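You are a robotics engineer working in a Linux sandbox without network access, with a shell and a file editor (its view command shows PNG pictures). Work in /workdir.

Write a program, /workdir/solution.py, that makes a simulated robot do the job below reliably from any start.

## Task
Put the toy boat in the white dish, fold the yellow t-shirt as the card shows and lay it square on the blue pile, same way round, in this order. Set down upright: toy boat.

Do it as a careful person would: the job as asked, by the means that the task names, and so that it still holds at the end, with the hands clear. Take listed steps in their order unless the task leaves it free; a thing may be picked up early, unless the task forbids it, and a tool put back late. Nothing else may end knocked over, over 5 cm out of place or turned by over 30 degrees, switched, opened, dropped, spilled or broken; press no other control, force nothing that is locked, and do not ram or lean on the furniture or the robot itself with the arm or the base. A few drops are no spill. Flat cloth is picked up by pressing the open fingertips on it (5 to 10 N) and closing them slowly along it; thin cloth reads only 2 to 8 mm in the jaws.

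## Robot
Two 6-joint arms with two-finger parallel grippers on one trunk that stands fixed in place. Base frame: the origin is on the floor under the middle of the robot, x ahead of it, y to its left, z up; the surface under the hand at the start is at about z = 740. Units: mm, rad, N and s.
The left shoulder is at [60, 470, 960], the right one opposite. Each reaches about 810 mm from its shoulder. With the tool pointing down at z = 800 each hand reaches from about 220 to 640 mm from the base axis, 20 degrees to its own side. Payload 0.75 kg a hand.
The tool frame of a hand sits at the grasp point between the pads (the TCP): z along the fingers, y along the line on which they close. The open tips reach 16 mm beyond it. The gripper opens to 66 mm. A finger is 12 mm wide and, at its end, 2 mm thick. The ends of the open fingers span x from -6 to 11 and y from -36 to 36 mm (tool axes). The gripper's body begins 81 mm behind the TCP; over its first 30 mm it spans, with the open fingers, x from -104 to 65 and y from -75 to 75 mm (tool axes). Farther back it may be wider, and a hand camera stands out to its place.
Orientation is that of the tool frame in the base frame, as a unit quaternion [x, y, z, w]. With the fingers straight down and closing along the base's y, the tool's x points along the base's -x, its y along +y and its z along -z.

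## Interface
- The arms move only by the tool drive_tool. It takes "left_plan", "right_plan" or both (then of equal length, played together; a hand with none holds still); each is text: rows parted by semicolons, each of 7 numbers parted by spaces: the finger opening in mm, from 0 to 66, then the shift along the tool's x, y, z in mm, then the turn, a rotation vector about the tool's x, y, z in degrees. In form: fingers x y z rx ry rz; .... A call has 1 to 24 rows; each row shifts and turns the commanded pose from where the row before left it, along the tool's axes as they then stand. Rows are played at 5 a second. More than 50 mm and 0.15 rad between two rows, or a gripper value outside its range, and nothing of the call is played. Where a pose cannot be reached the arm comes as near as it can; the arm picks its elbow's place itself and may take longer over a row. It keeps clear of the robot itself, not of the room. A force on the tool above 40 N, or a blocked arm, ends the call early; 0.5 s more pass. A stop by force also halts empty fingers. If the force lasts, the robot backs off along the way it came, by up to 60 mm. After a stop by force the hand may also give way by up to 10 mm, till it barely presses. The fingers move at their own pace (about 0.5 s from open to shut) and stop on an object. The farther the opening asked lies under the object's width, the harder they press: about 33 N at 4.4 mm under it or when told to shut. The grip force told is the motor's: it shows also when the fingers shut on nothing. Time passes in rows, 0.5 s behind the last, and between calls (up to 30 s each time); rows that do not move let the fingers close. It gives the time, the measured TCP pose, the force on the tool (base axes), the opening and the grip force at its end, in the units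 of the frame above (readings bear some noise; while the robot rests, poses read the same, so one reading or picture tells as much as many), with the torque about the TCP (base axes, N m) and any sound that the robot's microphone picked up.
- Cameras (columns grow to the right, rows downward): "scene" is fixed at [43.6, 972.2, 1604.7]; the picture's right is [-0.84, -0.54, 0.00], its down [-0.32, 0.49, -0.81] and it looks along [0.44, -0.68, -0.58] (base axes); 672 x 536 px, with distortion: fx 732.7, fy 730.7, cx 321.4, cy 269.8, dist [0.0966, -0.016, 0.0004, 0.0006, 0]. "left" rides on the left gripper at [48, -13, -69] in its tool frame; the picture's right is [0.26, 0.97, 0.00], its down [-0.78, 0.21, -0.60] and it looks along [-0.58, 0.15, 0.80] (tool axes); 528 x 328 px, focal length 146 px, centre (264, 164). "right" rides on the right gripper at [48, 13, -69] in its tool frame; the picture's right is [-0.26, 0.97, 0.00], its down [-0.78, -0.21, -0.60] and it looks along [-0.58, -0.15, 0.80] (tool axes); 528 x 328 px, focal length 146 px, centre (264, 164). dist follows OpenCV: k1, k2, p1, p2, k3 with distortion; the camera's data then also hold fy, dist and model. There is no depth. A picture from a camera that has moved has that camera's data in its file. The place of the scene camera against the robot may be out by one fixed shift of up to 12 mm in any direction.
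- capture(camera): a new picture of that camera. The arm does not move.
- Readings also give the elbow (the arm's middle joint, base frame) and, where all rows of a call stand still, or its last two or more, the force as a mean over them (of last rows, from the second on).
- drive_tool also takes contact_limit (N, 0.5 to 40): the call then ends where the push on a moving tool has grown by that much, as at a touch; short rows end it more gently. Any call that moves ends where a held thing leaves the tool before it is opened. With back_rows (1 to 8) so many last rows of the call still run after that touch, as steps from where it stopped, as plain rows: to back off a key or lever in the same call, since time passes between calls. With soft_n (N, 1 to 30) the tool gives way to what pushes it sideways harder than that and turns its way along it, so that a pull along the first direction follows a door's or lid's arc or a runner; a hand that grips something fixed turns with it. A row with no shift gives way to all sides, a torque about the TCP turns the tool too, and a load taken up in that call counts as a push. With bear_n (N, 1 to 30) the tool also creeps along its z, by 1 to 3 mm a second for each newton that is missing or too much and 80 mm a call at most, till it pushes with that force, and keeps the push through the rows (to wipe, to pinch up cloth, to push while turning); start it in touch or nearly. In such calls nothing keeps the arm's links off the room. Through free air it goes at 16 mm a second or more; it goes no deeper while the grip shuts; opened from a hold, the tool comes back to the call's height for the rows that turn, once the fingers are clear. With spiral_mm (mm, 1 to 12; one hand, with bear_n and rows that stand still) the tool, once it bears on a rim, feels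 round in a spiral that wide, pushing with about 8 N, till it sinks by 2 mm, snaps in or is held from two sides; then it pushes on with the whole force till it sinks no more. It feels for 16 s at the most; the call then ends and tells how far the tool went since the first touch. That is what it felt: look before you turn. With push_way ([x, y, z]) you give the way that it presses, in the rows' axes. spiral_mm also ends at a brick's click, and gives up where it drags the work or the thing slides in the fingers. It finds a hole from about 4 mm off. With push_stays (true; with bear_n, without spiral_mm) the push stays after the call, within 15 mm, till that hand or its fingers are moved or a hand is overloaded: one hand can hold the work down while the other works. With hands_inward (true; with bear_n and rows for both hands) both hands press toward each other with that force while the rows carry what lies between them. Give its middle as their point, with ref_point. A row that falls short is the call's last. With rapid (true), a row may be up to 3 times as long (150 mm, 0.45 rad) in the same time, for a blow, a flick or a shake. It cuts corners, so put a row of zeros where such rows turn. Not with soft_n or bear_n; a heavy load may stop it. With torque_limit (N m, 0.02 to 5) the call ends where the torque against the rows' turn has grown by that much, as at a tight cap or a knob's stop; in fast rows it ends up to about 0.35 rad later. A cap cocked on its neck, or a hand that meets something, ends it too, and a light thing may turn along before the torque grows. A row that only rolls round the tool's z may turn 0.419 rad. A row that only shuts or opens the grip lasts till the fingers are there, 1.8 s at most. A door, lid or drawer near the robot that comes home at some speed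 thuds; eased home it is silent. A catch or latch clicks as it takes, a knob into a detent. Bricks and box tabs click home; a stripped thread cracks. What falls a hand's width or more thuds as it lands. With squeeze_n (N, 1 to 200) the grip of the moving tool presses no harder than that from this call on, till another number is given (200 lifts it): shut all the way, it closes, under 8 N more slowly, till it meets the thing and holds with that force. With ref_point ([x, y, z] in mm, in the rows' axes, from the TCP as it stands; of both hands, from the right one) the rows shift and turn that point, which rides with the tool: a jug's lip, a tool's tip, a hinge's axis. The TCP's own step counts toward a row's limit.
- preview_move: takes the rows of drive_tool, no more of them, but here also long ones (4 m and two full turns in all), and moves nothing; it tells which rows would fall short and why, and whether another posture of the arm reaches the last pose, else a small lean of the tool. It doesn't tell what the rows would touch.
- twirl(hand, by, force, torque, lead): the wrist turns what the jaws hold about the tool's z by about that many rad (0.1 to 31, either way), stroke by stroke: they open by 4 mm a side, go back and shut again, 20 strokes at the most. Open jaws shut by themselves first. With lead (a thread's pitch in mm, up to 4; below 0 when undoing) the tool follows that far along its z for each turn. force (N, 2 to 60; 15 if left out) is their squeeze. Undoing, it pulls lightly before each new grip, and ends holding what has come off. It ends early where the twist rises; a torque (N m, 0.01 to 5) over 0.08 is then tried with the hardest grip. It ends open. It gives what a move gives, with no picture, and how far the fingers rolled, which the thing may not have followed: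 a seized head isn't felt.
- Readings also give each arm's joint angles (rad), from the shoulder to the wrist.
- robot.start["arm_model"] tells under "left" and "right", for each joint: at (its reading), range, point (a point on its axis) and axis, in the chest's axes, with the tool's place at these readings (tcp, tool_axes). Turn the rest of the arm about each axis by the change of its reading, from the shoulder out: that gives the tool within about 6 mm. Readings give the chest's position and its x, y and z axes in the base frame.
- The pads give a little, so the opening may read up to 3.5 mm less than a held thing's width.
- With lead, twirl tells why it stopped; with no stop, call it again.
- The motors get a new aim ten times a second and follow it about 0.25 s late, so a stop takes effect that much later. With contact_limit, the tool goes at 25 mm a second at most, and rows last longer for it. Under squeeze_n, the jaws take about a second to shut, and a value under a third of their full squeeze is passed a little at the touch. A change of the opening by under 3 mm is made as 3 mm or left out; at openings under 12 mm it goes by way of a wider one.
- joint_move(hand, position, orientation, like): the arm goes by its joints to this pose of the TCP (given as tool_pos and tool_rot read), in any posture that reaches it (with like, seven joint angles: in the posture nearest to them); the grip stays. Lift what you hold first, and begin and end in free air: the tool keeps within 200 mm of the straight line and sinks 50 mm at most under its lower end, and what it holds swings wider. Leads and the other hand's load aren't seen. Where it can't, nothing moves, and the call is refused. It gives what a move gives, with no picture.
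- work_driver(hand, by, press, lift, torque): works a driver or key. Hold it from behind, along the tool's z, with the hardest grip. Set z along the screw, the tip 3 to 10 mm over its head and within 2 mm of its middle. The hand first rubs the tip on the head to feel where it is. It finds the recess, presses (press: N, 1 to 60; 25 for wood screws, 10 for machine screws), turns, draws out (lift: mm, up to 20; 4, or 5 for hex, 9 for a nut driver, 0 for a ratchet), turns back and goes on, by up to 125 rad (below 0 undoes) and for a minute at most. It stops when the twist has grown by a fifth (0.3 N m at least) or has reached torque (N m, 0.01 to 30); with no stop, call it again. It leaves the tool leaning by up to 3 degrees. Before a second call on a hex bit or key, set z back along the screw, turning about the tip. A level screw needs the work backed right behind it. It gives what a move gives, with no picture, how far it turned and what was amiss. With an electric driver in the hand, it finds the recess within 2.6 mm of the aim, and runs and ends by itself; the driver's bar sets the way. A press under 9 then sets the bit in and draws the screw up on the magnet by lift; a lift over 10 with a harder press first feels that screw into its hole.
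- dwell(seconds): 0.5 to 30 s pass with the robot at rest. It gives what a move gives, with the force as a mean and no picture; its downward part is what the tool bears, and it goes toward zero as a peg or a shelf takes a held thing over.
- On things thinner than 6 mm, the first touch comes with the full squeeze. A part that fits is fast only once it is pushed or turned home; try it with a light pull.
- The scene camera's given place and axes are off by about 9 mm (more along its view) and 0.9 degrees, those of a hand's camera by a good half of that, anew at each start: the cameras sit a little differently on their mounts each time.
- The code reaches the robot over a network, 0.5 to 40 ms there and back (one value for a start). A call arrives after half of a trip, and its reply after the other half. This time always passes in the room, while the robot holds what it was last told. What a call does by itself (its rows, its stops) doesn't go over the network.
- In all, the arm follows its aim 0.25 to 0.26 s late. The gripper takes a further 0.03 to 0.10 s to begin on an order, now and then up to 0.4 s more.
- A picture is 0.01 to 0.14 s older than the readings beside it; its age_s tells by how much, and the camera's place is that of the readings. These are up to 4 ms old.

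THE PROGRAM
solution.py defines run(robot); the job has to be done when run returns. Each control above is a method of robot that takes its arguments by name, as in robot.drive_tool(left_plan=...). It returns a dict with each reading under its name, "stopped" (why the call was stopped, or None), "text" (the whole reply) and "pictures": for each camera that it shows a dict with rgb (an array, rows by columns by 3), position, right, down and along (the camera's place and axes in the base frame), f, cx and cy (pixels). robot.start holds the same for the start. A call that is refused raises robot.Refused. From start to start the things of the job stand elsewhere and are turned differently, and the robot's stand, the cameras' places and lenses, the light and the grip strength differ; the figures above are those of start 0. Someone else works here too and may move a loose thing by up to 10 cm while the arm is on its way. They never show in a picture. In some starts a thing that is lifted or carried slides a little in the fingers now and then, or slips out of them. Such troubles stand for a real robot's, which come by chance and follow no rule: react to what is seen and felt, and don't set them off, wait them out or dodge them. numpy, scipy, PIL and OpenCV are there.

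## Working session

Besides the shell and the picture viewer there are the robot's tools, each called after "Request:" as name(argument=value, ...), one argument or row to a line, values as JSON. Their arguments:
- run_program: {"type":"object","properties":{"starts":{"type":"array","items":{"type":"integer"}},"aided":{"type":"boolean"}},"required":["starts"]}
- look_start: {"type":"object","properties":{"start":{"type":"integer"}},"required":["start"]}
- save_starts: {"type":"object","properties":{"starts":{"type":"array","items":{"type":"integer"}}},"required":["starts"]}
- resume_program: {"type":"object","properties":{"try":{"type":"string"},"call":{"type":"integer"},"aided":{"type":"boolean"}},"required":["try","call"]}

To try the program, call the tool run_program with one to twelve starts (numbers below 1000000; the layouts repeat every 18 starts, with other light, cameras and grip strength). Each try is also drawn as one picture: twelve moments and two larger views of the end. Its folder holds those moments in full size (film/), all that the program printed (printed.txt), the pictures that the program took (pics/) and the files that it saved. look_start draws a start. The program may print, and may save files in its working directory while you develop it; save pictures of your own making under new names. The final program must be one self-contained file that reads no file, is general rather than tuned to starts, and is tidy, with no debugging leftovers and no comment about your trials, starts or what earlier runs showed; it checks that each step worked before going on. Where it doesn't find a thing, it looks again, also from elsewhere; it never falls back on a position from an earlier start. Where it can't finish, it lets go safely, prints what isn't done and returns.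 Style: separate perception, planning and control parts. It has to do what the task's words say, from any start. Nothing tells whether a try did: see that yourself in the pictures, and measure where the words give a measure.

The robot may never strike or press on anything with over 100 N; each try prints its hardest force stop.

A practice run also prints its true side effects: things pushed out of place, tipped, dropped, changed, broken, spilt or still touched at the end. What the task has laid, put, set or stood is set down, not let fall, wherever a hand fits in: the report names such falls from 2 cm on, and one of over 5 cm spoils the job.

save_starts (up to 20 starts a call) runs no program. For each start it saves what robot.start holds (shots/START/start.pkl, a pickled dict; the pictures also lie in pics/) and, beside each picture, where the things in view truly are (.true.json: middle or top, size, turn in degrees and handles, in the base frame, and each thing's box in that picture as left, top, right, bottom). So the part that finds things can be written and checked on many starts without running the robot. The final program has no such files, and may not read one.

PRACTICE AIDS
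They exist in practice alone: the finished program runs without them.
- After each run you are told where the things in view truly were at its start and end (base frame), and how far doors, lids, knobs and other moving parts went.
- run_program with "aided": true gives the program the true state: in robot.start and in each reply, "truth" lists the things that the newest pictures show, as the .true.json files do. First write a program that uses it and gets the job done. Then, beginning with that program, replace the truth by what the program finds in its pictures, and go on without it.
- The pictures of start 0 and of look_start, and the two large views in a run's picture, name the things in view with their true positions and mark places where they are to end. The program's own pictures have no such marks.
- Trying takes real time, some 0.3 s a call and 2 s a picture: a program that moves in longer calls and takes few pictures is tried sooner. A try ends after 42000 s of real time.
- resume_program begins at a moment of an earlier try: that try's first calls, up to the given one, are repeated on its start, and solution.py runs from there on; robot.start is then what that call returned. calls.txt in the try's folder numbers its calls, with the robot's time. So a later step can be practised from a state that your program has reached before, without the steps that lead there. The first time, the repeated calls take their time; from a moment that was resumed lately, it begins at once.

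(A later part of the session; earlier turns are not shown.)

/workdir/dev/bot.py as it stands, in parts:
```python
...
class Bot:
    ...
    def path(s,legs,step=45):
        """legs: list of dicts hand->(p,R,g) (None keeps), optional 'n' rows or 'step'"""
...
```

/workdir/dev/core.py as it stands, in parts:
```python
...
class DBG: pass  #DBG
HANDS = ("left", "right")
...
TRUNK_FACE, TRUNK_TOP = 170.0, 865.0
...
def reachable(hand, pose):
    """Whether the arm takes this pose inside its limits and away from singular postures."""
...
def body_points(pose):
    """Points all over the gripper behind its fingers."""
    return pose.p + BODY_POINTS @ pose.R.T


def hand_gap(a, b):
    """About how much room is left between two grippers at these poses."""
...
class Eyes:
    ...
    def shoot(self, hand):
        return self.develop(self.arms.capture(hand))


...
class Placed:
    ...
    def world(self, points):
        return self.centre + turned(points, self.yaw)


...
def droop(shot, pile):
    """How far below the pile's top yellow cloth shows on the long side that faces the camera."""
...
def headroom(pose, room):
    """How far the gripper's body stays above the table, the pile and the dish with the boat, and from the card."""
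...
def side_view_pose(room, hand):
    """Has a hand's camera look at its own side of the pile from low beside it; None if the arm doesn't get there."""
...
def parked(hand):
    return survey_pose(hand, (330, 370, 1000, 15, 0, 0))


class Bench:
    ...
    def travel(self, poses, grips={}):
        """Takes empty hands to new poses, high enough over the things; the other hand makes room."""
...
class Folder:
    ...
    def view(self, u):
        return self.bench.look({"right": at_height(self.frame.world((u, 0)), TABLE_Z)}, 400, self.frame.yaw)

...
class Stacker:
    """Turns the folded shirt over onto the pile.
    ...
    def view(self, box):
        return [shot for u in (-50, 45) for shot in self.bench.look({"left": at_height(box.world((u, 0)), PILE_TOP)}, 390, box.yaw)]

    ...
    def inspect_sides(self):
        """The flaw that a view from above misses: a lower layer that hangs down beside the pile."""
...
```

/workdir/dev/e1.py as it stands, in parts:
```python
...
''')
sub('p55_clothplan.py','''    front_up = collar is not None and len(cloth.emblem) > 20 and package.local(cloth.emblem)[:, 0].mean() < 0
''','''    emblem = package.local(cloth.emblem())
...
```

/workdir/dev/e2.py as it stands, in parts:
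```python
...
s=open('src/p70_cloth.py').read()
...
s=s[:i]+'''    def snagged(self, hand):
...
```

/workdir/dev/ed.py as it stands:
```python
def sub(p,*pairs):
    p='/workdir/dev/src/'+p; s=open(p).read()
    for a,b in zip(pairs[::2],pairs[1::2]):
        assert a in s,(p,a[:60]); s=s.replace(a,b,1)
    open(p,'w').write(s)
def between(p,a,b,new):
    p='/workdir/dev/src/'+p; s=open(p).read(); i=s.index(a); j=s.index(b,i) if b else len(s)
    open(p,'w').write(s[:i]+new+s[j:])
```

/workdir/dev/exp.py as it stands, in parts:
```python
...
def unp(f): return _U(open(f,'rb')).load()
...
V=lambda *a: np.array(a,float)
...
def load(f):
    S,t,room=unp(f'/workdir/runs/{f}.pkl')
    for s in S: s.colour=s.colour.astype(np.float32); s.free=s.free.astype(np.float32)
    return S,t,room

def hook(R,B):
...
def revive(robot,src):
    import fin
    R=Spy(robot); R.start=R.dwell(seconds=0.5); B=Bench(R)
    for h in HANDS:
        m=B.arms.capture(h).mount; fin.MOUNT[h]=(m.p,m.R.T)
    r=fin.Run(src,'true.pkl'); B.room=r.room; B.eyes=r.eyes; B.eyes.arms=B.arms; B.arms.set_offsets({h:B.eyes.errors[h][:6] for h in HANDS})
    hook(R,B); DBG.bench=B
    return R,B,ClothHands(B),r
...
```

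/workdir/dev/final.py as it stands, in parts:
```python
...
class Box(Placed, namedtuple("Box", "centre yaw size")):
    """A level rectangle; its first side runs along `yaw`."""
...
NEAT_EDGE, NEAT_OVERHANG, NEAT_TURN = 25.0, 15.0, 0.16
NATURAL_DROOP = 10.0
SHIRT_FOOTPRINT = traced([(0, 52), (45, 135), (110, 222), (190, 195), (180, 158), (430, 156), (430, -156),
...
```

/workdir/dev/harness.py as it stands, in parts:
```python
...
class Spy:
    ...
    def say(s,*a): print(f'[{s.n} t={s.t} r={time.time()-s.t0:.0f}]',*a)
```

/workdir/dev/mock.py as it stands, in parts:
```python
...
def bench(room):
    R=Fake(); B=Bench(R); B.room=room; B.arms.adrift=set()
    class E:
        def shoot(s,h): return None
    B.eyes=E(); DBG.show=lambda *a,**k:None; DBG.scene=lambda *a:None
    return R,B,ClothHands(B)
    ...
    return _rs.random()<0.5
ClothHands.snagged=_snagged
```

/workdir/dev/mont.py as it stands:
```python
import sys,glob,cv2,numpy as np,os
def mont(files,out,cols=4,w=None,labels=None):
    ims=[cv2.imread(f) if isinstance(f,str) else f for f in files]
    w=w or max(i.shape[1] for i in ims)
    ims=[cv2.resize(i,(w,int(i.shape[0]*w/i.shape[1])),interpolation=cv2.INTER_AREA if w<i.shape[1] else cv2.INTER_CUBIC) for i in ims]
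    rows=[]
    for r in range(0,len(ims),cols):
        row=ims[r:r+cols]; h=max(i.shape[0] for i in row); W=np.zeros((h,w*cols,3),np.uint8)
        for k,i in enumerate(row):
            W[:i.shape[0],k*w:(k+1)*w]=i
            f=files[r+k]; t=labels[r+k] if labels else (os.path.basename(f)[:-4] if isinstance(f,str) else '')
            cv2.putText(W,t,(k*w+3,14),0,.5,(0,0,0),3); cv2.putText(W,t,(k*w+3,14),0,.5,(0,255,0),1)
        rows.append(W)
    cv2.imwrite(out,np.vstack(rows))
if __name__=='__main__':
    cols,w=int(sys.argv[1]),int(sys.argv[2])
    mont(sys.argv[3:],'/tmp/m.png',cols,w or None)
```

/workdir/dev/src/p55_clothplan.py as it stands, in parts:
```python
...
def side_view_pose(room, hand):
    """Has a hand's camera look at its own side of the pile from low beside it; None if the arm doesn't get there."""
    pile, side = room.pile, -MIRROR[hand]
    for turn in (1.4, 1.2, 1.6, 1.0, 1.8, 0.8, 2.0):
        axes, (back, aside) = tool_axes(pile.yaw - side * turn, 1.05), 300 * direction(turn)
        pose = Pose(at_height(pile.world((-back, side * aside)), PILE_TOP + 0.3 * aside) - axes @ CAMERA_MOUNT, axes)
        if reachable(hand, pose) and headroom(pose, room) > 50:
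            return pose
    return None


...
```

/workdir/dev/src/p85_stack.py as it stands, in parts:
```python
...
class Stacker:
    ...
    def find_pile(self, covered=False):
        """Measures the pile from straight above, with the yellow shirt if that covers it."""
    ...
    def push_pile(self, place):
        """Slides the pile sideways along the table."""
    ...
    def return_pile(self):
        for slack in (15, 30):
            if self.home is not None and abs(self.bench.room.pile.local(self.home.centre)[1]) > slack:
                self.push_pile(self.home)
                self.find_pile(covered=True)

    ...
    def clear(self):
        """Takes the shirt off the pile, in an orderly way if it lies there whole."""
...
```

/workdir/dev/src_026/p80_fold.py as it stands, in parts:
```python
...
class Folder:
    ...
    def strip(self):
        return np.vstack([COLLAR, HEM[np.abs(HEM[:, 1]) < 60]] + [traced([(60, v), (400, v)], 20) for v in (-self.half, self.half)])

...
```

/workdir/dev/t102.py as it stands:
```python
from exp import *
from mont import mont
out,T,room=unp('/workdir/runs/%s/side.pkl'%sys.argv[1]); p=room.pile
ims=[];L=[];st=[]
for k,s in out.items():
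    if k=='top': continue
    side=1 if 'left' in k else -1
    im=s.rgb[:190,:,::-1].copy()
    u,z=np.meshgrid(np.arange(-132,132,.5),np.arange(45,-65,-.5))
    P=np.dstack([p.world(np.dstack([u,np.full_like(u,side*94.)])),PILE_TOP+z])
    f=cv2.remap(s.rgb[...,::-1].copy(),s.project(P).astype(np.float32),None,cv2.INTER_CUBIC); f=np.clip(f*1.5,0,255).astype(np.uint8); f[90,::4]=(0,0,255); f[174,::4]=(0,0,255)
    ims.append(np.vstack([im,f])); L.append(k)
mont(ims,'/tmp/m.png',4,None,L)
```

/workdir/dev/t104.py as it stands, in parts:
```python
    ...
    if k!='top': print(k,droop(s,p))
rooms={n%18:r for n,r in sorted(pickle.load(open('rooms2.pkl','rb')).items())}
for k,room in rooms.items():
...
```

```bash
cd /workdir/dev; PYTHONPATH=. python3 - <<'E'
from ed import *
sub('p55_clothplan.py','(1.4, 1.2, 1.6, 1.0, 1.8, 0.8, 2.0)','(1.6, 1.4, 1.8, 1.2, 2.0, 1.0)',
'if reachable(hand, pose) and headroom(pose, room) > 50:','if reachable(hand, pose) and min(headroom(pose, room), body_points(pose)[:, 0].min() - TRUNK_FACE) > 40:')
E
python3 build.py; cat > t105.py <<'E'
from mock import *
rng=np.random.default_rng(1); core.droop=lambda *a:0.
for k,room in {n%18:r for n,r in sorted(pickle.load(open('rooms2.pkl','rb')).items())}.items():
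    o=[]
    for a in (0,30,60,100,140):
        p=room.pile._replace(centre=room.pile.world((rng.normal(0,8),-a)),yaw=room.pile.yaw+rng.normal(0,.06))
        R,B,C=bench(room._replace(pile=p)); K=Stacker(B,C); K.view(p); n=len(R.trace); t=R.t; t0=time.time()
        with contextlib.redirect_stdout(io.StringIO()) as s:
            try: K.inspect_sides()
            except Exception as e: print(repr(e))
        T=R.trace[n:]
        o.append('%s head %d x %d gap %d t %.0f'%(s.getvalue().strip()[9:].replace("['left', 'right']",'LR'),min(headroom(q[h],B.room) for q in T for h in HANDS),min(body_points(q[h])[:,0].min() for q in T for h in HANDS),min(hand_gap(*q.values()) for q in T),R.t-t))
    print(k,o)
E
python3 t105.py
```

```text
0 [' LR head 113 x 208 gap 200 t 6', ' LR head 115 x 198 gap 200 t 6', ' LR head 113 x 222 gap 200 t 6', ' LR head 113 x 220 gap 200 t 6', ' LR head 115 x 193 gap 200 t 6']
1 [' LR head 115 x 220 gap 200 t 6', ' LR head 115 x 209 gap 200 t 6', ' LR head 115 x 217 gap 200 t 6', ' LR head 115 x 208 gap 200 t 6', ' LR head 115 x 204 gap 200 t 6']
2 [' LR head 115 x 198 gap 200 t 6', ' LR head 115 x 189 gap 200 t 6', ' LR head 115 x 212 gap 200 t 6', ' LR head 115 x 209 gap 200 t 6', ' LR head 115 x 208 gap 200 t 6']
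3 [' LR head 113 x 234 gap 200 t 6', ' LR head 115 x 193 gap 200 t 6', ' LR head 115 x 212 gap 200 t 6', ' LR head 113 x 219 gap 200 t 6', ' LR head 115 x 202 gap 200 t 6']
4 [" ['left'] head 101 x 258 gap 200 t 6", " ['left'] head 101 x 258 gap 200 t 6", " ['left'] head 109 x 258 gap 200 t 6", " ['left'] head 109 x 258 gap 200 t 6", ' LR head 107 x 224 gap 200 t 6']
5 [' LR head 115 x 215 gap 200 t 6', ' LR head 115 x 219 gap 200 t 6', ' LR head 115 x 213 gap 200 t 6', ' LR head 115 x 225 gap 200 t 6', ' LR head 115 x 212 gap 200 t 6']
6 [' LR head 115 x 227 gap 200 t 6', ' LR head 113 x 239 gap 200 t 6', ' LR head 115 x 217 gap 200 t 6', ' LR head 115 x 230 gap 200 t 6', ' LR head 115 x 216 gap 200 t 6']
7 [' LR head 113 x 235 gap 200 t 7', ' LR head 115 x 200 gap 200 t 6', ' LR head 115 x 201 gap 200 t 6', ' LR head 107 x 239 gap 200 t 6', ' LR head 113 x 213 gap 200 t 6']
8 [' LR head 115 x 229 gap 200 t 7', ' LR head 115 x 201 gap 200 t 7', ' LR head 115 x 230 gap 200 t 7', ' LR head 115 x 215 gap 200 t 6', ' LR head 115 x 221 gap 200 t 6']
9 [' LR head 115 x 219 gap 200 t 6', ' LR head 115 x 221 gap 200 t 6', ' LR head 115 x 215 gap 200 t 6', ' LR head 115 x 219 gap 200 t 6', ' LR head 115 x 212 gap 200 t 6']
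10 [' LR head 115 x 200 gap 200 t 6', ' LR head 115 x 207 gap 200 t 6', ' LR head 115 x 217 gap 200 t 6', ' LR head 115 x 231 gap 200 t 6', ' LR head 115 x 228 gap 200 t 6']
11 [' LR head 115 x 215 gap 200 t 6', ' LR head 115 x 209 gap 200 t 6', ' LR head 115 x 219 gap 200 t 6', ' LR head 115 x 212 gap 200 t 6', ' LR head 115 x 209 gap 200 t 6']
12 [' LR head 115 x 208 gap 200 t 6', ' LR head 113 x 218 gap 200 t 6', ' LR head 115 x 220 gap 200 t 6', ' LR head 113 x 224 gap 200 t 6', ' LR head 115 x 204 gap 200 t 6']
13 [' LR head 115 x 220 gap 200 t 6', ' LR head 115 x 216 gap 200 t 6', ' LR head 113 x 237 gap 200 t 6', ' LR head 113 x 235 gap 200 t 6', ' LR head 113 x 234 gap 200 t 6']
15 [' LR head 115 x 206 gap 200 t 6', ' LR head 113 x 226 gap 200 t 6', ' LR head 113 x 222 gap 200 t 6', ' LR head 113 x 225 gap 200 t 6', ' LR head 107 x 238 gap 200 t 6']
16 [' LR head 115 x 205 gap 200 t 6', ' LR head 115 x 204 gap 200 t 6', ' LR head 113 x 218 gap 200 t 6', ' LR head 115 x 197 gap 200 t 6', ' LR head 115 x 198 gap 200 t 6']
17 [' LR head 115 x 205 gap 200 t 6', ' LR head 115 x 195 gap 200 t 6', ' LR head 115 x 199 gap 200 t 6', ' LR head 115 x 212 gap 200 t 6', ' LR head 115 x 209 gap 200 t 6']
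14 [' LR head 115 x 239 gap 200 t 6', ' LR head 115 x 239 gap 200 t 6', ' LR head 115 x 229 gap 200 t 6', ' LR head 115 x 230 gap 200 t 6', ' LR head 115 x 233 gap 200 t 6']
```

```bash
cd /workdir/dev; PYTHONPATH=. python3 - <<'E'
from ed import *
between('p85_stack.py','''        bench = self.bench
        poses = {hand: pose''','''        return (hanging - NATURAL''','''        bench, hanging = self.bench, 0.0
        for hand in HANDS:
            pose = side_view_pose(bench.room, hand)
            if pose is not None:
                bench.travel({hand: pose})
                hanging = max(hanging, droop(bench.eyes.shoot(hand), bench.room.pile))
                print('droop', hand, hanging)  #DBG
                bench.travel({hand: parked(hand)})
''')
E
python3 build.py; sed -i "s/s.getvalue().strip()\[9:\].replace(\"\['left', 'right'\]\",'LR')/re.sub('droop |eft|ight| 0.0|\\\\n','',s.getvalue())/" t105.py; python3 t105.py
cat > ../solution.py <<'E'
import sys; sys.path.insert(0,'/workdir/dev')
from exp import *
def run(robot):
    R,B,H=revive(robot,'045_start232')[:3]
    DBG.R=R; hook(R,B); out={}; d=core.droop
    def dr(s,p): out['%d'%len(out)+s.hand]=s; return d(s,p)
    core.droop=dr
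    try:
        K=Stacker(B,H); K.find_pile(True); R.say(K.inspect_sides())
        p=B.room.pile; K.push_pile(p._replace(centre=p.world((0,-80)))); K.find_pile(True); out.clear(); R.say(K.inspect_sides())
        pickle.dump((out,R.truth,B.room),open('side.pkl','wb')); print(R.truth.get('yellow t-shirt'))
        K.return_pile()
    except Exception: traceback.print_exc(file=sys.stdout)
E
```

```text
0 ['lr head 113 x 208 gap 200 t 9', 'lr head 115 x 197 gap 200 t 8', 'lr head 113 x 222 gap 200 t 8', 'lr head 113 x 220 gap 200 t 8', 'lr head 115 x 192 gap 200 t 8']
1 ['lr head 115 x 220 gap 200 t 9', 'lr head 115 x 209 gap 200 t 9', 'lr head 115 x 217 gap 200 t 8', 'lr head 115 x 208 gap 200 t 8', 'lr head 115 x 204 gap 200 t 8']
2 ['lr head 115 x 197 gap 200 t 8', 'lr head 115 x 189 gap 200 t 8', 'lr head 115 x 212 gap 200 t 8', 'lr head 115 x 211 gap 200 t 8', 'lr head 115 x 209 gap 200 t 8']
3 ['lr head 113 x 234 gap 200 t 9', 'lr head 115 x 193 gap 200 t 8', 'lr head 115 x 212 gap 200 t 8', 'lr head 113 x 219 gap 200 t 8', 'lr head 115 x 202 gap 200 t 8']
4 ['l head 101 x 258 gap 200 t 4', 'l head 101 x 258 gap 200 t 4', 'l head 109 x 258 gap 200 t 4', 'l head 109 x 258 gap 200 t 4', 'lr head 107 x 226 gap 200 t 7']
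5 ['lr head 115 x 215 gap 200 t 9', 'lr head 115 x 219 gap 200 t 9', 'lr head 115 x 213 gap 200 t 8', 'lr head 115 x 225 gap 200 t 8', 'lr head 115 x 212 gap 200 t 8']
6 ['lr head 115 x 227 gap 200 t 8', 'lr head 113 x 239 gap 200 t 8', 'lr head 115 x 217 gap 200 t 8', 'lr head 115 x 230 gap 200 t 8', 'lr head 115 x 216 gap 200 t 8']
7 ['lr head 113 x 235 gap 153 t 10', 'lr head 115 x 200 gap 181 t 9', 'lr head 115 x 201 gap 200 t 9', 'lr head 107 x 239 gap 200 t 9', 'lr head 113 x 213 gap 200 t 8']
8 ['lr head 115 x 229 gap 124 t 10', 'lr head 115 x 201 gap 153 t 10', 'lr head 115 x 230 gap 176 t 9', 'lr head 115 x 215 gap 200 t 9', 'lr head 115 x 221 gap 200 t 9']
9 ['lr head 115 x 219 gap 200 t 9', 'lr head 115 x 221 gap 200 t 9', 'lr head 115 x 215 gap 200 t 8', 'lr head 115 x 219 gap 200 t 8', 'lr head 115 x 212 gap 200 t 8']
10 ['lr head 115 x 201 gap 200 t 8', 'lr head 115 x 208 gap 200 t 8', 'lr head 115 x 217 gap 200 t 8', 'lr head 115 x 231 gap 200 t 8', 'lr head 115 x 228 gap 200 t 8']
11 ['lr head 115 x 214 gap 200 t 9', 'lr head 115 x 208 gap 200 t 9', 'lr head 115 x 219 gap 200 t 8', 'lr head 115 x 212 gap 200 t 8', 'lr head 115 x 209 gap 200 t 8']
12 ['lr head 115 x 208 gap 200 t 8', 'lr head 113 x 217 gap 200 t 8', 'lr head 115 x 220 gap 200 t 8', 'lr head 113 x 224 gap 200 t 8', 'lr head 115 x 204 gap 200 t 8']
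13 ['lr head 115 x 220 gap 200 t 9', 'lr head 115 x 216 gap 200 t 8', 'lr head 113 x 237 gap 200 t 8', 'lr head 113 x 235 gap 200 t 8', 'lr head 113 x 234 gap 200 t 8']
15 ['lr head 115 x 206 gap 181 t 9', 'lr head 113 x 226 gap 200 t 9', 'lr head 113 x 222 gap 200 t 9', 'lr head 113 x 225 gap 200 t 8', 'lr head 107 x 238 gap 200 t 8']
16 ['lr head 115 x 205 gap 200 t 9', 'lr head 115 x 204 gap 200 t 8', 'lr head 113 x 218 gap 200 t 8', 'lr head 115 x 195 gap 200 t 8', 'lr head 115 x 197 gap 200 t 8']
17 ['lr head 115 x 206 gap 200 t 8', 'lr head 115 x 195 gap 200 t 8', 'lr head 115 x 198 gap 200 t 8', 'lr head 115 x 215 gap 200 t 8', 'lr head 115 x 211 gap 200 t 8']
14 ['lr head 115 x 239 gap 200 t 8', 'lr head 115 x 239 gap 200 t 8', 'lr head 115 x 229 gap 200 t 8', 'lr head 115 x 230 gap 200 t 8', 'lr head 115 x 233 gap 200 t 8']
```

Request:
resume_program(
  try="045_start232",
  call=547,
  aided=true,
)

```text
start 232: the program ran to its end; ended at 779 s after 45 calls; force stops 0; side effects: none; picture: runs/047_start232/film.png
truly, at the start (base frame, mm): toy boat middle [470.0, -204.0, 757.0], turned 123.0 degrees; white dish top [562.0, 176.0, 745.0], turned -74.0 degrees; yellow t-shirt middle [422.0, 36.0, 768.0], its own corners (two of the hem, then the upper outer ends) [[369.0, 74.0, 742.0], [366.0, -17.0, 742.0], [386.0, -53.0, 741.0], [409.0, 129.0, 741.0]], the middle of its top edge [509.0, -17.0, 742.0], 21% lying open; folded blue t-shirt middle [345.0, 276.0, 771.0], turned -83.0 degrees; folded blue t-shirt middle [347.0, 271.0, 750.0], turned -86.0 degrees; white dish middle [562.0, 176.0, 751.0], turned -74.0 degrees
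truly, at the end (base frame, mm): toy boat middle [549.0, 220.0, 762.0], turned -43.0 degrees; white dish top [543.0, 220.0, 745.0], turned -75.0 degrees; yellow t-shirt middle [318.0, 266.0, 792.0], its own corners (two of the hem, then the upper outer ends) [[391.0, 369.0, 758.0], [378.0, 201.0, 788.0], [343.0, 261.0, 793.0], [331.0, 334.0, 794.0]], the middle of its top edge [449.0, 283.0, 783.0], 33% lying open; white dish middle [543.0, 220.0, 751.0], turned -75.0 degrees
```

```bash
cd /workdir/dev; cp final_045.py ../solution.py; cat ../runs/047_start232/out.txt; python3 t102.py 047_start232; grep -c . ../runs/047_start232/texts.log; cut -d'|' -f2 ../runs/047_start232/texts.log | sort | uniq -c | cut -c1-220
```

```text
pile Box(centre=array([333.6, 280.3]), yaw=np.float64(0.10813864258307174), size=array([238.2, 209.2])) [341.0, 277.0, 771.0] -82.0
droop left 19.0
droop right 19.0
[17 t=743.2 r=13] (np.float64(0.6), "it hangs down the pile's side")
pushed [  0. -80.] [-4.3  5.6 -3.1] [-5.5  4.1  2.8]
pile Box(centre=array([331.3, 217.5]), yaw=np.float64(0.011566265220728289), size=array([238.3, 209.5])) [339.0, 215.0, 771.0] -87.0
pile Box(centre=array([330.9, 218.2]), yaw=np.float64(0.011022563511944026), size=array([238.3, 208.1])) [339.0, 215.0, 771.0] -87.0
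droop left 19.0
droop right 19.0
[36 t=766.7 r=64] (np.float64(0.6), "it hangs down the pile's side")
{'name': 'yellow t-shirt', 'centre': [319.0, 219.0, 792.0], 'corners': [[435.0, 124.0, 789.0], [429.0, 328.0, 777.0], [230.0, 311.0, 791.0], [220.0, 116.0, 798.0]], 'top_z': 816.0, 'own_corners': [[400.0, 318.0, 758.0], [372.0, 148.0, 788.0], [343.0, 211.0, 793.0], [338.0, 284.0, 794.0]], 'lies_open': 0.33, 'neck': [450.0, 223.0, 783.0]}
pushed [ 3.4 62. ] [-4.6 -1.4 -7.7] [ 7.  -8.8 -6.2]
pile Box(centre=array([328.9, 267.1]), yaw=np.float64(0.11786054022944334), size=array([244. , 208.1])) [339.0, 265.0, 771.0] -81.0
31
     31  
```

View /tmp/m.png

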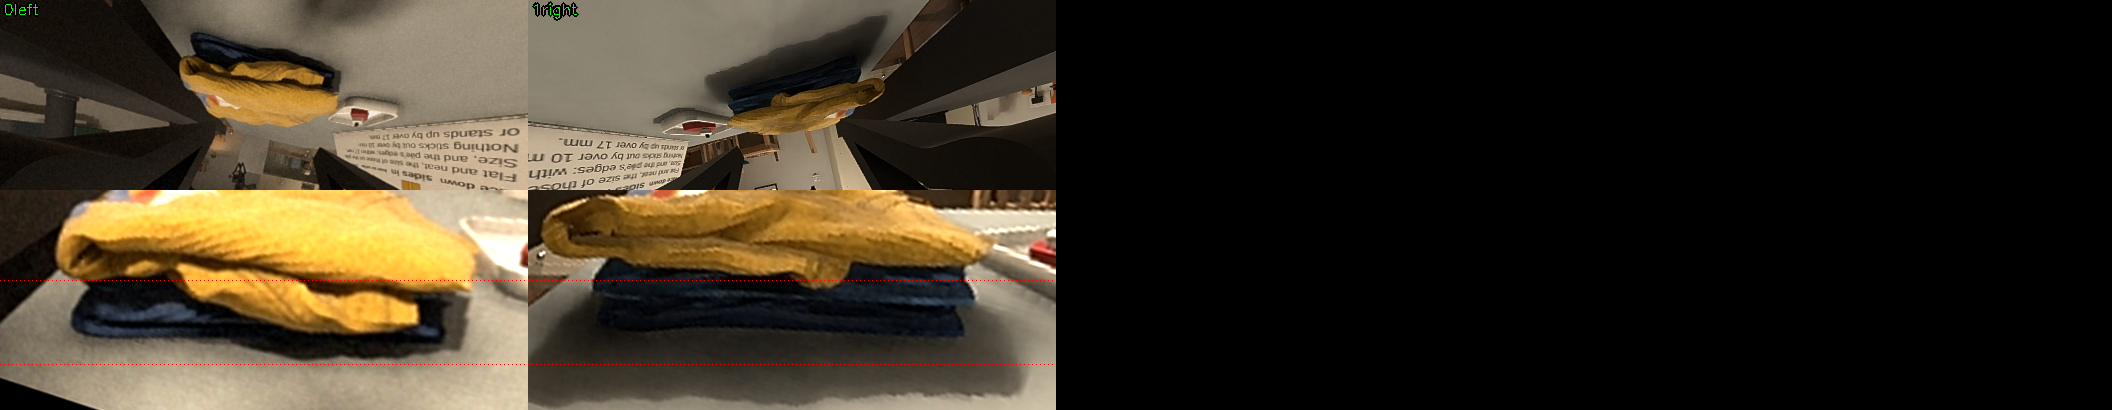

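```bash
cd /workdir/dev; PYTHONPATH=. python3 - <<'E'
from ed import *
sub('p55_clothplan.py','NATURAL_DROOP = 10.0','NATURAL_DROOP = 8.0')
E
python3 build.py; python3 lint.py; python3 - <<'E'
from exp import *
out,T,room=unp('/workdir/runs/047_start232/side.pkl')
for dv in (-5,0,5):
    p=Box(V(335,215+dv),np.radians(3),V(216,179)); print(dv,[(k,droop(s,p)) for k,s in out.items()])
E
sed -i 's/^ClothHands.snagged=_snagged/ClothHands.snagged=_snagged; core.droop=lambda *a:0./' mock.py; timeout 550 python3 t92.py 5 8 9 10 11 12 13 4 0 | cut -c1-260; diff final_045.py final.py
```

```text
undefined top u
longest 135 over120 42 over130 5
-5 [('0left', np.float64(31.0)), ('1right', np.float64(0.0))]
0 [('0left', np.float64(28.0)), ('1right', np.float64(1.0))]
5 [('0left', np.float64(25.0)), ('1right', np.float64(3.0))]
0 [ 227.9 -233.4] 29 t 447 held 203 near 14  off 130 [-172, 0] q5 2.63drawn 0.0 {'left': 0.0, 'right': 0.0} ends [110.3  66. ] [118.5 -66.5] {}
4 [ 185.6 -238. ] 24 t 463 held 217 near 14  off 0 [] q5 2.51WRIST againdrawn 35.99999999999997 {'left': np.float64(54.74400501872071), 'right': np.float64(54.62511697839341)} ends [116.5  62.8] [103.  -66.4] {'sides.turn_in.carryl': -3, 'sides.turn_in.release
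8 [ 227.2 -226.8] 29 t 460 held 227 near 14  off 170 [-216, 0] q5 2.51drawn 0.0 {'left': 0.0, 'right': 0.0} ends [96.2 71.3] [124.7 -62.5] {}
9 [ 229.  -230.4] 32 t 451 held 215 near 14  off 90 [-136, 0] q5 2.61drawn 12.000000000000034 {'left': 0.0, 'right': 0.0} ends [88.6 72.3] [137.1 -61.6] {}
10 [ 231.1 -230.1] 29 t 471 held 183 near 15  off 94 [-136, 0] q5 2.59drawn 0.0 {'left': 0.0, 'right': 0.0} ends [95.5 70.5] [125.4 -62.8] {}
11 [ 233.1 -239.6] 31 t 429 held 160 near 5  off 78 [-124, 0] q5 2.61drawn 0.0 {'left': 0.0, 'right': 0.0} ends [108.7  66.5] [125.7 -62.3] {}
12 [ 217.5 -215.8] 31 t 453 held 194 near 6  off 0 [-46, 0] q5 2.69drawn 0.0 {'left': 0.0, 'right': 0.0} ends [94.8 71.8] [125.5 -62. ] {'lay_flat.releaser': 8}
13 [ 224.8 -222.5] 32 t 452 held 212 near 14  off 38 [-84, 0] q5 2.58drawn 11.999999999999972 {'left': 0.0, 'right': 0.0} ends [89.4 70.5] [137.5 -61.6] {}
947a948,957
> def droop(shot, pile):
>     """How far below the pile's top yellow cloth shows on the long side that faces the camera."""
>     face = Grid((-pile.size[0] / 2, TABLE_Z), (pile.size[0] / 2, PILE_TOP + 30), 1.0)
>     u, z = np.moveaxis(face.xy, -1, 0)
>     v = np.full_like(u, np.copysign(pile.size[1] / 2 + 5, pile.local(shot.position)[1]))
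>     pixels = shot.project(np.dstack([pile.world(np.dstack([u, v])), z])).astype(np.float32)
>     yellow = face.opened(is_yellow(cv2.remap(shot.colour, pixels, None, cv2.INTER_LINEAR)), 3)
>     return PILE_TOP - z[ndimage.binary_propagation(yellow & (z > PILE_TOP - 12), mask=yellow)].min(initial=PILE_TOP)
> 
> 
1327a1338
> NATURAL_DROOP = 8.0
1553a1565,1575
> def side_view_pose(room, hand):
>     """Has a hand's camera look at its own side of the pile from low beside it; None if the arm doesn't get there."""
>     pile, side = room.pile, -MIRROR[hand]
>     for turn in (1.6, 1.4, 1.8, 1.2, 2.0, 1.0):
>         axes, (back, aside) = tool_axes(pile.yaw - side * turn, 1.05), 300 * direction(turn)
>         pose = Pose(at_height(pile.world((-back, side * aside)), PILE_TOP + 0.3 * aside) - axes @ CAMERA_MOUNT, axes)
>         if reachable(hand, pose) and min(headroom(pose, room), body_points(pose)[:, 0].min() - TRUNK_FACE) > 40:
>             return pose
>     return None
> 
> 
2369a2392,2402
>     def inspect_sides(self):
>         """The flaw that a view from above misses: a lower layer that hangs down beside the pile."""
>         bench, hanging = self.bench, 0.0
>         for hand in HANDS:
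>             pose = side_view_pose(bench.room, hand)
>             if pose is not None:
>                 bench.travel({hand: pose})
>                 hanging = max(hanging, droop(bench.eyes.shoot(hand), bench.room.pile))
>                 bench.travel({hand: parked(hand)})
>         return (hanging - NATURAL_DROOP) / NEAT_OVERHANG, "it hangs down the pile's side"
> 
2387c2420
<                 return flaw
---
>                 return max(flaw, self.inspect_sides())
2429a2463
> CARD_SHARE = 17.0 / NEAT_EDGE
2433c2467
<     """Spreads, folds and stacks the shirt. Starts over until it is neat, at first with a margin for what isn't seen."""
---
>     """Spreads, folds and stacks the shirt. Starts over until it is neat, at first by the card's tighter limits."""
2446c2480
<             if share <= np.interp(bench.arms.time / PATIENCE_S, [0.2, 1.0], [0.72, 1.0]):
---
>             if share <= np.interp(bench.arms.time / PATIENCE_S, [0.45, 1.0], [CARD_SHARE, 1.0]):
```

```bash
cd /workdir/dev; cp final.py final_048.py; cp -r src src_048; cp final.py ../solution.py; python3 -c "import sys; sys.path.insert(0,'/workdir'); import solution; print('ok')"; grep -n "DBG\|open(\|pickle" ../solution.py
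```

```text
ok
2038:    def lay_open(self, span):
2066:        self.lay_open(self.stretch())
2433:        spreader.lay_open(span)
```

Request:
run_program(
  starts=[242,243,244,245,246,247,248,249,250,251,252,253],
)

```text
start 242: the program ran to its end; ended at 866 s after 634 calls; force stops 0; side effects: none; picture: runs/048_start242/film.png
truly, at the start (base frame, mm): toy boat middle [555.0, -153.0, 757.0], turned 97.0 degrees; white dish top [600.0, 291.0, 745.0], turned -94.0 degrees; yellow t-shirt middle [388.0, 104.0, 768.0], its own corners (two of the hem, then the upper outer ends) [[323.0, 110.0, 742.0], [368.0, 30.0, 742.0], [402.0, 9.0, 741.0], [330.0, 177.0, 741.0]], the middle of its top edge [490.0, 103.0, 742.0], 20% lying open; folded blue t-shirt middle [395.0, 403.0, 771.0], turned -99.0 degrees; folded blue t-shirt middle [392.0, 390.0, 750.0], turned -102.0 degrees; white dish middle [600.0, 291.0, 751.0], turned -94.0 degrees; folding card middle [829.0, 201.0, 872.0], turned -97.0 degrees
truly, at the end (base frame, mm): toy boat middle [601.0, 292.0, 762.0], turned -18.0 degrees; white dish top [600.0, 291.0, 745.0], turned -94.0 degrees; yellow t-shirt middle [394.0, 398.0, 791.0], its own corners (two of the hem, then the upper outer ends) [[483.0, 437.0, 786.0], [428.0, 316.0, 785.0], [411.0, 381.0, 787.0], [460.0, 382.0, 783.0]], the middle of its top edge [511.0, 377.0, 761.0], 32% lying open; folded blue t-shirt middle [392.0, 402.0, 771.0], turned -98.0 degrees; folded blue t-shirt middle [396.0, 397.0, 750.0], turned -97.0 degrees; white dish middle [600.0, 291.0, 751.0], turned -94.0 degrees
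Folding the shirt again: the cloth slipped or the move was cut short
Folding the shirt again: it is not the size of the others
Done.

start 243: the program ran to its end; ended at 402 s after 296 calls; force stops 0; side effects: none; picture: runs/048_start243/film.png
truly, at the start (base frame, mm): toy boat middle [483.0, -72.0, 757.0], turned -88.0 degrees; white dish top [596.0, 211.0, 745.0], turned -121.0 degrees; yellow t-shirt middle [426.0, 55.0, 768.0], its own corners (two of the hem, then the upper outer ends) [[362.0, 68.0, 742.0], [397.0, -17.0, 742.0], [429.0, -41.0, 741.0], [375.0, 134.0, 741.0]], the middle of its top edge [527.0, 43.0, 742.0], 20% lying open; folded blue t-shirt middle [354.0, 308.0, 771.0], turned -90.0 degrees; folded blue t-shirt middle [353.0, 298.0, 750.0], turned -93.0 degrees; white dish middle [596.0, 211.0, 751.0], turned -121.0 degrees
truly, at the end (base frame, mm): toy boat middle [595.0, 213.0, 762.0], turned -27.0 degrees; white dish top [596.0, 211.0, 745.0], turned -121.0 degrees; yellow t-shirt middle [348.0, 308.0, 794.0], its own corners (two of the hem, then the upper outer ends) [[461.0, 373.0, 778.0], [413.0, 254.0, 786.0], [362.0, 283.0, 792.0], [405.0, 344.0, 794.0]], the middle of its top edge [466.0, 315.0, 777.0], 28% lying open; folded blue t-shirt middle [348.0, 307.0, 771.0], turned -87.0 degrees; folded blue t-shirt middle [351.0, 308.0, 750.0], turned -87.0 degrees; white dish middle [596.0, 211.0, 751.0], turned -121.0 degrees
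Done.

start 244: the program ran to its end; ended at 794 s after 576 calls; force stops 0; side effects: none; picture: runs/048_start244/film.png
truly, at the start (base frame, mm): toy boat middle [411.0, -225.0, 757.0], turned -130.0 degrees; white dish top [568.0, 261.0, 745.0], turned -85.0 degrees; yellow t-shirt middle [402.0, 19.0, 768.0], its own corners (two of the hem, then the upper outer ends) [[340.0, 39.0, 742.0], [366.0, -49.0, 742.0], [395.0, -77.0, 741.0], [361.0, 103.0, 741.0]], the middle of its top edge [501.0, -4.0, 742.0], 20% lying open; folded blue t-shirt middle [360.0, 293.0, 771.0], turned -85.0 degrees; folded blue t-shirt middle [362.0, 287.0, 750.0], turned -88.0 degrees; white dish middle [568.0, 261.0, 751.0], turned -85.0 degrees
truly, at the end (base frame, mm): toy boat middle [569.0, 261.0, 762.0], turned -24.0 degrees; white dish top [568.0, 261.0, 745.0], turned -85.0 degrees; yellow t-shirt middle [333.0, 291.0, 793.0], its own corners (two of the hem, then the upper outer ends) [[391.0, 358.0, 784.0], [407.0, 251.0, 784.0], [348.0, 296.0, 791.0], [373.0, 335.0, 793.0]], the middle of its top edge [460.0, 295.0, 783.0], 31% lying open; folded blue t-shirt middle [356.0, 294.0, 771.0], turned -83.0 degrees; folded blue t-shirt middle [359.0, 299.0, 750.0], turned -84.0 degrees; white dish middle [568.0, 261.0, 751.0], turned -85.0 degrees
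Folding the shirt again: its edges are not on the pile's
Done.

start 245: the program ran to its end; ended at 802 s after 578 calls; force stops 0; side effects: none; picture: runs/048_start245/film.png
truly, at the start (base frame, mm): toy boat middle [503.0, -167.0, 757.0], turned 130.0 degrees; white dish top [570.0, 132.0, 745.0], turned -58.0 degrees; yellow t-shirt middle [413.0, 27.0, 768.0], its own corners (two of the hem, then the upper outer ends) [[348.0, 20.0, 742.0], [407.0, -50.0, 742.0], [445.0, -64.0, 741.0], [342.0, 87.0, 741.0]], the middle of its top edge [513.0, 45.0, 742.0], 20% lying open; folded blue t-shirt middle [347.0, 306.0, 771.0], turned -90.0 degrees; folded blue t-shirt middle [346.0, 297.0, 750.0], turned -93.0 degrees; white dish middle [570.0, 132.0, 751.0], turned -58.0 degrees
truly, at the end (base frame, mm): toy boat middle [599.0, 142.0, 762.0], turned -31.0 degrees; white dish top [598.0, 145.0, 745.0], turned -56.0 degrees; yellow t-shirt middle [343.0, 305.0, 793.0], its own corners (two of the hem, then the upper outer ends) [[431.0, 356.0, 790.0], [434.0, 247.0, 786.0], [391.0, 261.0, 797.0], [380.0, 343.0, 795.0]], the middle of its top edge [459.0, 320.0, 783.0], 27% lying open; folded blue t-shirt middle [354.0, 305.0, 771.0], turned -88.0 degrees; folded blue t-shirt middle [359.0, 307.0, 750.0], turned -89.0 degrees; white dish middle [598.0, 145.0, 751.0], turned -56.0 degrees
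Folding the shirt again: it doesn't lie square on the pile
Done.

start 246: the program ran to its end; ended at 351 s after 268 calls; force stops 0; side effects: none; picture: runs/048_start246/film.png
truly, at the start (base frame, mm): toy boat middle [600.0, -210.0, 757.0], turned -110.0 degrees; white dish top [579.0, 171.0, 745.0], turned -88.0 degrees; yellow t-shirt middle [318.0, -35.0, 768.0], its own corners (two of the hem, then the upper outer ends) [[260.0, -4.0, 742.0], [270.0, -96.0, 742.0], [294.0, -129.0, 741.0], [292.0, 55.0, 741.0]], the middle of its top edge [411.0, -76.0, 742.0], 21% lying open; folded blue t-shirt middle [313.0, 236.0, 771.0], turned -85.0 degrees; folded blue t-shirt middle [315.0, 230.0, 750.0], turned -87.0 degrees
truly, at the end (base frame, mm): toy boat middle [577.0, 171.0, 762.0], turned 150.0 degrees; white dish top [579.0, 171.0, 745.0], turned -88.0 degrees; yellow t-shirt middle [298.0, 231.0, 794.0], its own corners (two of the hem, then the upper outer ends) [[401.0, 284.0, 786.0], [382.0, 188.0, 789.0], [290.0, 218.0, 789.0], [361.0, 240.0, 787.0]], the middle of its top edge [415.0, 228.0, 783.0], 27% lying open; folded blue t-shirt middle [313.0, 236.0, 771.0], turned -85.0 degrees; folded blue t-shirt middle [315.0, 230.0, 750.0], turned -87.0 degrees; white dish middle [579.0, 171.0, 751.0], turned -88.0 degrees
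Done.

start 247: the program ran to its end; ended at 711 s after 528 calls; force stops 0; side effects: none; picture: runs/048_start247/film.png
truly, at the start (base frame, mm): toy boat middle [490.0, -223.0, 757.0], turned -3.0 degrees; white dish top [626.0, 190.0, 745.0], turned -91.0 degrees; yellow t-shirt middle [359.0, 9.0, 768.0], its own corners (two of the hem, then the upper outer ends) [[294.0, 4.0, 742.0], [351.0, -68.0, 742.0], [389.0, -83.0, 741.0], [289.0, 71.0, 741.0]], the middle of its top edge [460.0, 25.0, 742.0], 20% lying open; folded blue t-shirt middle [347.0, 278.0, 771.0], turned -97.0 degrees; folded blue t-shirt middle [345.0, 264.0, 750.0], turned -100.0 degrees; white dish middle [626.0, 190.0, 751.0], turned -91.0 degrees
truly, at the end (base frame, mm): toy boat middle [629.0, 192.0, 762.0], turned -25.0 degrees; white dish top [626.0, 190.0, 745.0], turned -91.0 degrees; yellow t-shirt middle [332.0, 282.0, 793.0], its own corners (two of the hem, then the upper outer ends) [[414.0, 330.0, 788.0], [397.0, 227.0, 788.0], [333.0, 271.0, 791.0], [413.0, 276.0, 787.0]], the middle of its top edge [455.0, 260.0, 782.0], 30% lying open; folded blue t-shirt middle [341.0, 278.0, 771.0], turned -95.0 degrees; folded blue t-shirt middle [343.0, 276.0, 750.0], turned -95.0 degrees; white dish middle [626.0, 190.0, 751.0], turned -91.0 degrees
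Folding the shirt again: it hangs down the pile's side
Done.

start 248: the program ran to its end; ended at 746 s after 544 calls; force stops 0; side effects: none; picture: runs/048_start248/film.png
truly, at the start (base frame, mm): toy boat middle [501.0, -267.0, 757.0], turned -68.0 degrees; white dish top [614.0, 88.0, 745.0], turned -115.0 degrees; yellow t-shirt middle [378.0, -110.0, 768.0], its own corners (two of the hem, then the upper outer ends) [[317.0, -84.0, 742.0], [335.0, -175.0, 742.0], [362.0, -205.0, 741.0], [344.0, -23.0, 741.0]], the middle of its top edge [474.0, -142.0, 742.0], 20% lying open; folded blue t-shirt middle [392.0, 160.0, 771.0], turned -91.0 degrees; folded blue t-shirt middle [391.0, 150.0, 750.0], turned -93.0 degrees; white dish middle [614.0, 88.0, 751.0], turned -115.0 degrees
truly, at the end (base frame, mm): toy boat middle [624.0, 119.0, 762.0], turned -33.0 degrees; white dish top [625.0, 117.0, 745.0], turned -119.0 degrees; yellow t-shirt middle [355.0, 171.0, 794.0], its own corners (two of the hem, then the upper outer ends) [[440.0, 198.0, 783.0], [414.0, 112.0, 783.0], [393.0, 167.0, 787.0], [395.0, 193.0, 801.0]], the middle of its top edge [479.0, 184.0, 783.0], 29% lying open; folded blue t-shirt middle [376.0, 175.0, 771.0], turned -87.0 degrees; folded blue t-shirt middle [383.0, 166.0, 750.0], turned -89.0 degrees
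Folding the shirt again: it hangs down the pile's side
Done.

start 249: the program ran to its end; ended at 1477 s after 1109 calls; force stops 0; side effects: none; picture: runs/048_start249/film.png
truly, at the start (base frame, mm): toy boat middle [367.0, -94.0, 757.0], turned -129.0 degrees; white dish top [612.0, 208.0, 745.0], turned -81.0 degrees; yellow t-shirt middle [364.0, 86.0, 768.0], its own corners (two of the hem, then the upper outer ends) [[310.0, 124.0, 742.0], [308.0, 32.0, 742.0], [328.0, -4.0, 741.0], [350.0, 178.0, 741.0]], the middle of its top edge [451.0, 34.0, 742.0], 20% lying open; folded blue t-shirt middle [357.0, 343.0, 771.0], turned -103.0 degrees; folded blue t-shirt middle [353.0, 333.0, 750.0], turned -106.0 degrees; white dish middle [612.0, 208.0, 751.0], turned -81.0 degrees
truly, at the end (base frame, mm): toy boat middle [615.0, 208.0, 762.0], turned -26.0 degrees; white dish top [612.0, 208.0, 745.0], turned -81.0 degrees; yellow t-shirt middle [360.0, 344.0, 793.0], its own corners (two of the hem, then the upper outer ends) [[463.0, 394.0, 786.0], [395.0, 243.0, 785.0], [366.0, 341.0, 789.0], [430.0, 401.0, 787.0]], the middle of its top edge [481.0, 318.0, 771.0], 30% lying open; folded blue t-shirt middle [363.0, 342.0, 771.0], turned -103.0 degrees; folded blue t-shirt middle [364.0, 336.0, 750.0], turned -103.0 degrees; white dish middle [612.0, 208.0, 751.0], turned -81.0 degrees
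Folding the shirt again: something sticks out
Trying again: a move would make the hands meet
Looking at the shirt again: the cloth slipped or the move was cut short
Looking at the shirt again: the cloth slipped or the move was cut short
Folding the shirt again: it hangs down the pile's side
Done.

start 250: the program ran to its end; ended at 428 s after 319 calls; force stops 0; side effects: none; picture: runs/048_start250/film.png
truly, at the start (base frame, mm): toy boat middle [470.0, -204.0, 757.0], turned 123.0 degrees; white dish top [562.0, 176.0, 745.0], turned -74.0 degrees; yellow t-shirt middle [422.0, 36.0, 768.0], its own corners (two of the hem, then the upper outer ends) [[369.0, 74.0, 742.0], [366.0, -17.0, 742.0], [386.0, -53.0, 741.0], [409.0, 129.0, 741.0]], the middle of its top edge [509.0, -17.0, 742.0], 21% lying open; folded blue t-shirt middle [345.0, 276.0, 771.0], turned -83.0 degrees; folded blue t-shirt middle [347.0, 271.0, 750.0], turned -86.0 degrees; white dish middle [562.0, 176.0, 751.0], turned -74.0 degrees
truly, at the end (base frame, mm): toy boat middle [565.0, 176.0, 762.0], turned -47.0 degrees; white dish top [562.0, 176.0, 745.0], turned -74.0 degrees; yellow t-shirt middle [328.0, 285.0, 794.0], its own corners (two of the hem, then the upper outer ends) [[421.0, 375.0, 789.0], [411.0, 245.0, 788.0], [369.0, 239.0, 801.0], [361.0, 302.0, 788.0]], the middle of its top edge [443.0, 300.0, 783.0], 28% lying open; folded blue t-shirt middle [339.0, 277.0, 771.0], turned -81.0 degrees; folded blue t-shirt middle [341.0, 281.0, 750.0], turned -81.0 degrees; white dish middle [562.0, 176.0, 751.0], turned -74.0 degrees
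Done.

start 251: the program ran to its end; ended at 369 s after 284 calls; force stops 0; side effects: none; picture: runs/048_start251/film.png
truly, at the start (base frame, mm): toy boat middle [469.0, -184.0, 757.0], turned -18.0 degrees; white dish top [590.0, 237.0, 745.0], turned -61.0 degrees; yellow t-shirt middle [440.0, 32.0, 768.0], its own corners (two of the hem, then the upper outer ends) [[375.0, 28.0, 742.0], [430.0, -45.0, 742.0], [468.0, -61.0, 741.0], [372.0, 95.0, 741.0]], the middle of its top edge [541.0, 45.0, 742.0], 21% lying open; folded blue t-shirt middle [352.0, 302.0, 771.0], turned -82.0 degrees; folded blue t-shirt middle [354.0, 299.0, 750.0], turned -85.0 degrees; white dish middle [590.0, 237.0, 751.0], turned -61.0 degrees
truly, at the end (base frame, mm): toy boat middle [593.0, 238.0, 762.0], turned -24.0 degrees; white dish top [590.0, 237.0, 745.0], turned -61.0 degrees; yellow t-shirt middle [339.0, 302.0, 794.0], its own corners (two of the hem, then the upper outer ends) [[428.0, 372.0, 791.0], [407.0, 271.0, 789.0], [345.0, 272.0, 793.0], [398.0, 356.0, 794.0]], the middle of its top edge [458.0, 328.0, 782.0], 29% lying open; folded blue t-shirt middle [347.0, 303.0, 771.0], turned -81.0 degrees; folded blue t-shirt middle [350.0, 308.0, 750.0], turned -81.0 degrees; white dish middle [590.0, 237.0, 751.0], turned -61.0 degrees
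Done.

start 252: the program ran to its end; ended at 349 s after 270 calls; force stops 0; side effects: none; picture: runs/048_start252/film.png
truly, at the start (base frame, mm): toy boat middle [544.0, -12.0, 757.0], turned -153.0 degrees; white dish top [562.0, 216.0, 745.0], turned -91.0 degrees; yellow t-shirt middle [347.0, -11.0, 768.0], its own corners (two of the hem, then the upper outer ends) [[291.0, 22.0, 742.0], [296.0, -70.0, 742.0], [319.0, -104.0, 741.0], [326.0, 79.0, 741.0]], the middle of its top edge [439.0, -57.0, 742.0], 21% lying open; folded blue t-shirt middle [356.0, 272.0, 771.0], turned -77.0 degrees; folded blue t-shirt middle [358.0, 270.0, 750.0], turned -80.0 degrees; white dish middle [562.0, 216.0, 751.0], turned -91.0 degrees
truly, at the end (base frame, mm): toy boat middle [565.0, 215.0, 762.0], turned 153.0 degrees; white dish top [562.0, 216.0, 745.0], turned -91.0 degrees; yellow t-shirt middle [352.0, 263.0, 794.0], its own corners (two of the hem, then the upper outer ends) [[418.0, 328.0, 784.0], [417.0, 230.0, 785.0], [398.0, 234.0, 800.0], [418.0, 298.0, 784.0]], the middle of its top edge [478.0, 285.0, 772.0], 30% lying open; folded blue t-shirt middle [357.0, 271.0, 771.0], turned -75.0 degrees; folded blue t-shirt middle [360.0, 275.0, 750.0], turned -76.0 degrees; white dish middle [562.0, 216.0, 751.0], turned -91.0 degrees
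Done.

start 253: the program ran to its end; ended at 347 s after 271 calls; force stops 0; side effects: none; picture: runs/048_start253/film.png
truly, at the start (base frame, mm): toy boat middle [510.0, -177.0, 757.0], turned 29.0 degrees; white dish top [571.0, 226.0, 745.0], turned -113.0 degrees; yellow t-shirt middle [418.0, -13.0, 768.0], its own corners (two of the hem, then the upper outer ends) [[352.0, -5.0, 742.0], [395.0, -87.0, 742.0], [429.0, -109.0, 741.0], [361.0, 61.0, 741.0]], the middle of its top edge [519.0, -17.0, 742.0], 20% lying open; folded blue t-shirt middle [344.0, 288.0, 771.0], turned -94.0 degrees; folded blue t-shirt middle [342.0, 276.0, 750.0], turned -96.0 degrees
truly, at the end (base frame, mm): toy boat middle [571.0, 230.0, 762.0], turned -25.0 degrees; white dish top [571.0, 226.0, 745.0], turned -113.0 degrees; yellow t-shirt middle [324.0, 292.0, 794.0], its own corners (two of the hem, then the upper outer ends) [[422.0, 327.0, 789.0], [392.0, 252.0, 785.0], [338.0, 303.0, 798.0], [371.0, 334.0, 796.0]], the middle of its top edge [445.0, 287.0, 783.0], 29% lying open; folded blue t-shirt middle [339.0, 293.0, 771.0], turned -92.0 degrees; folded blue t-shirt middle [340.0, 290.0, 750.0], turned -93.0 degrees; white dish middle [571.0, 226.0, 751.0], turned -113.0 degrees
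Done.
```

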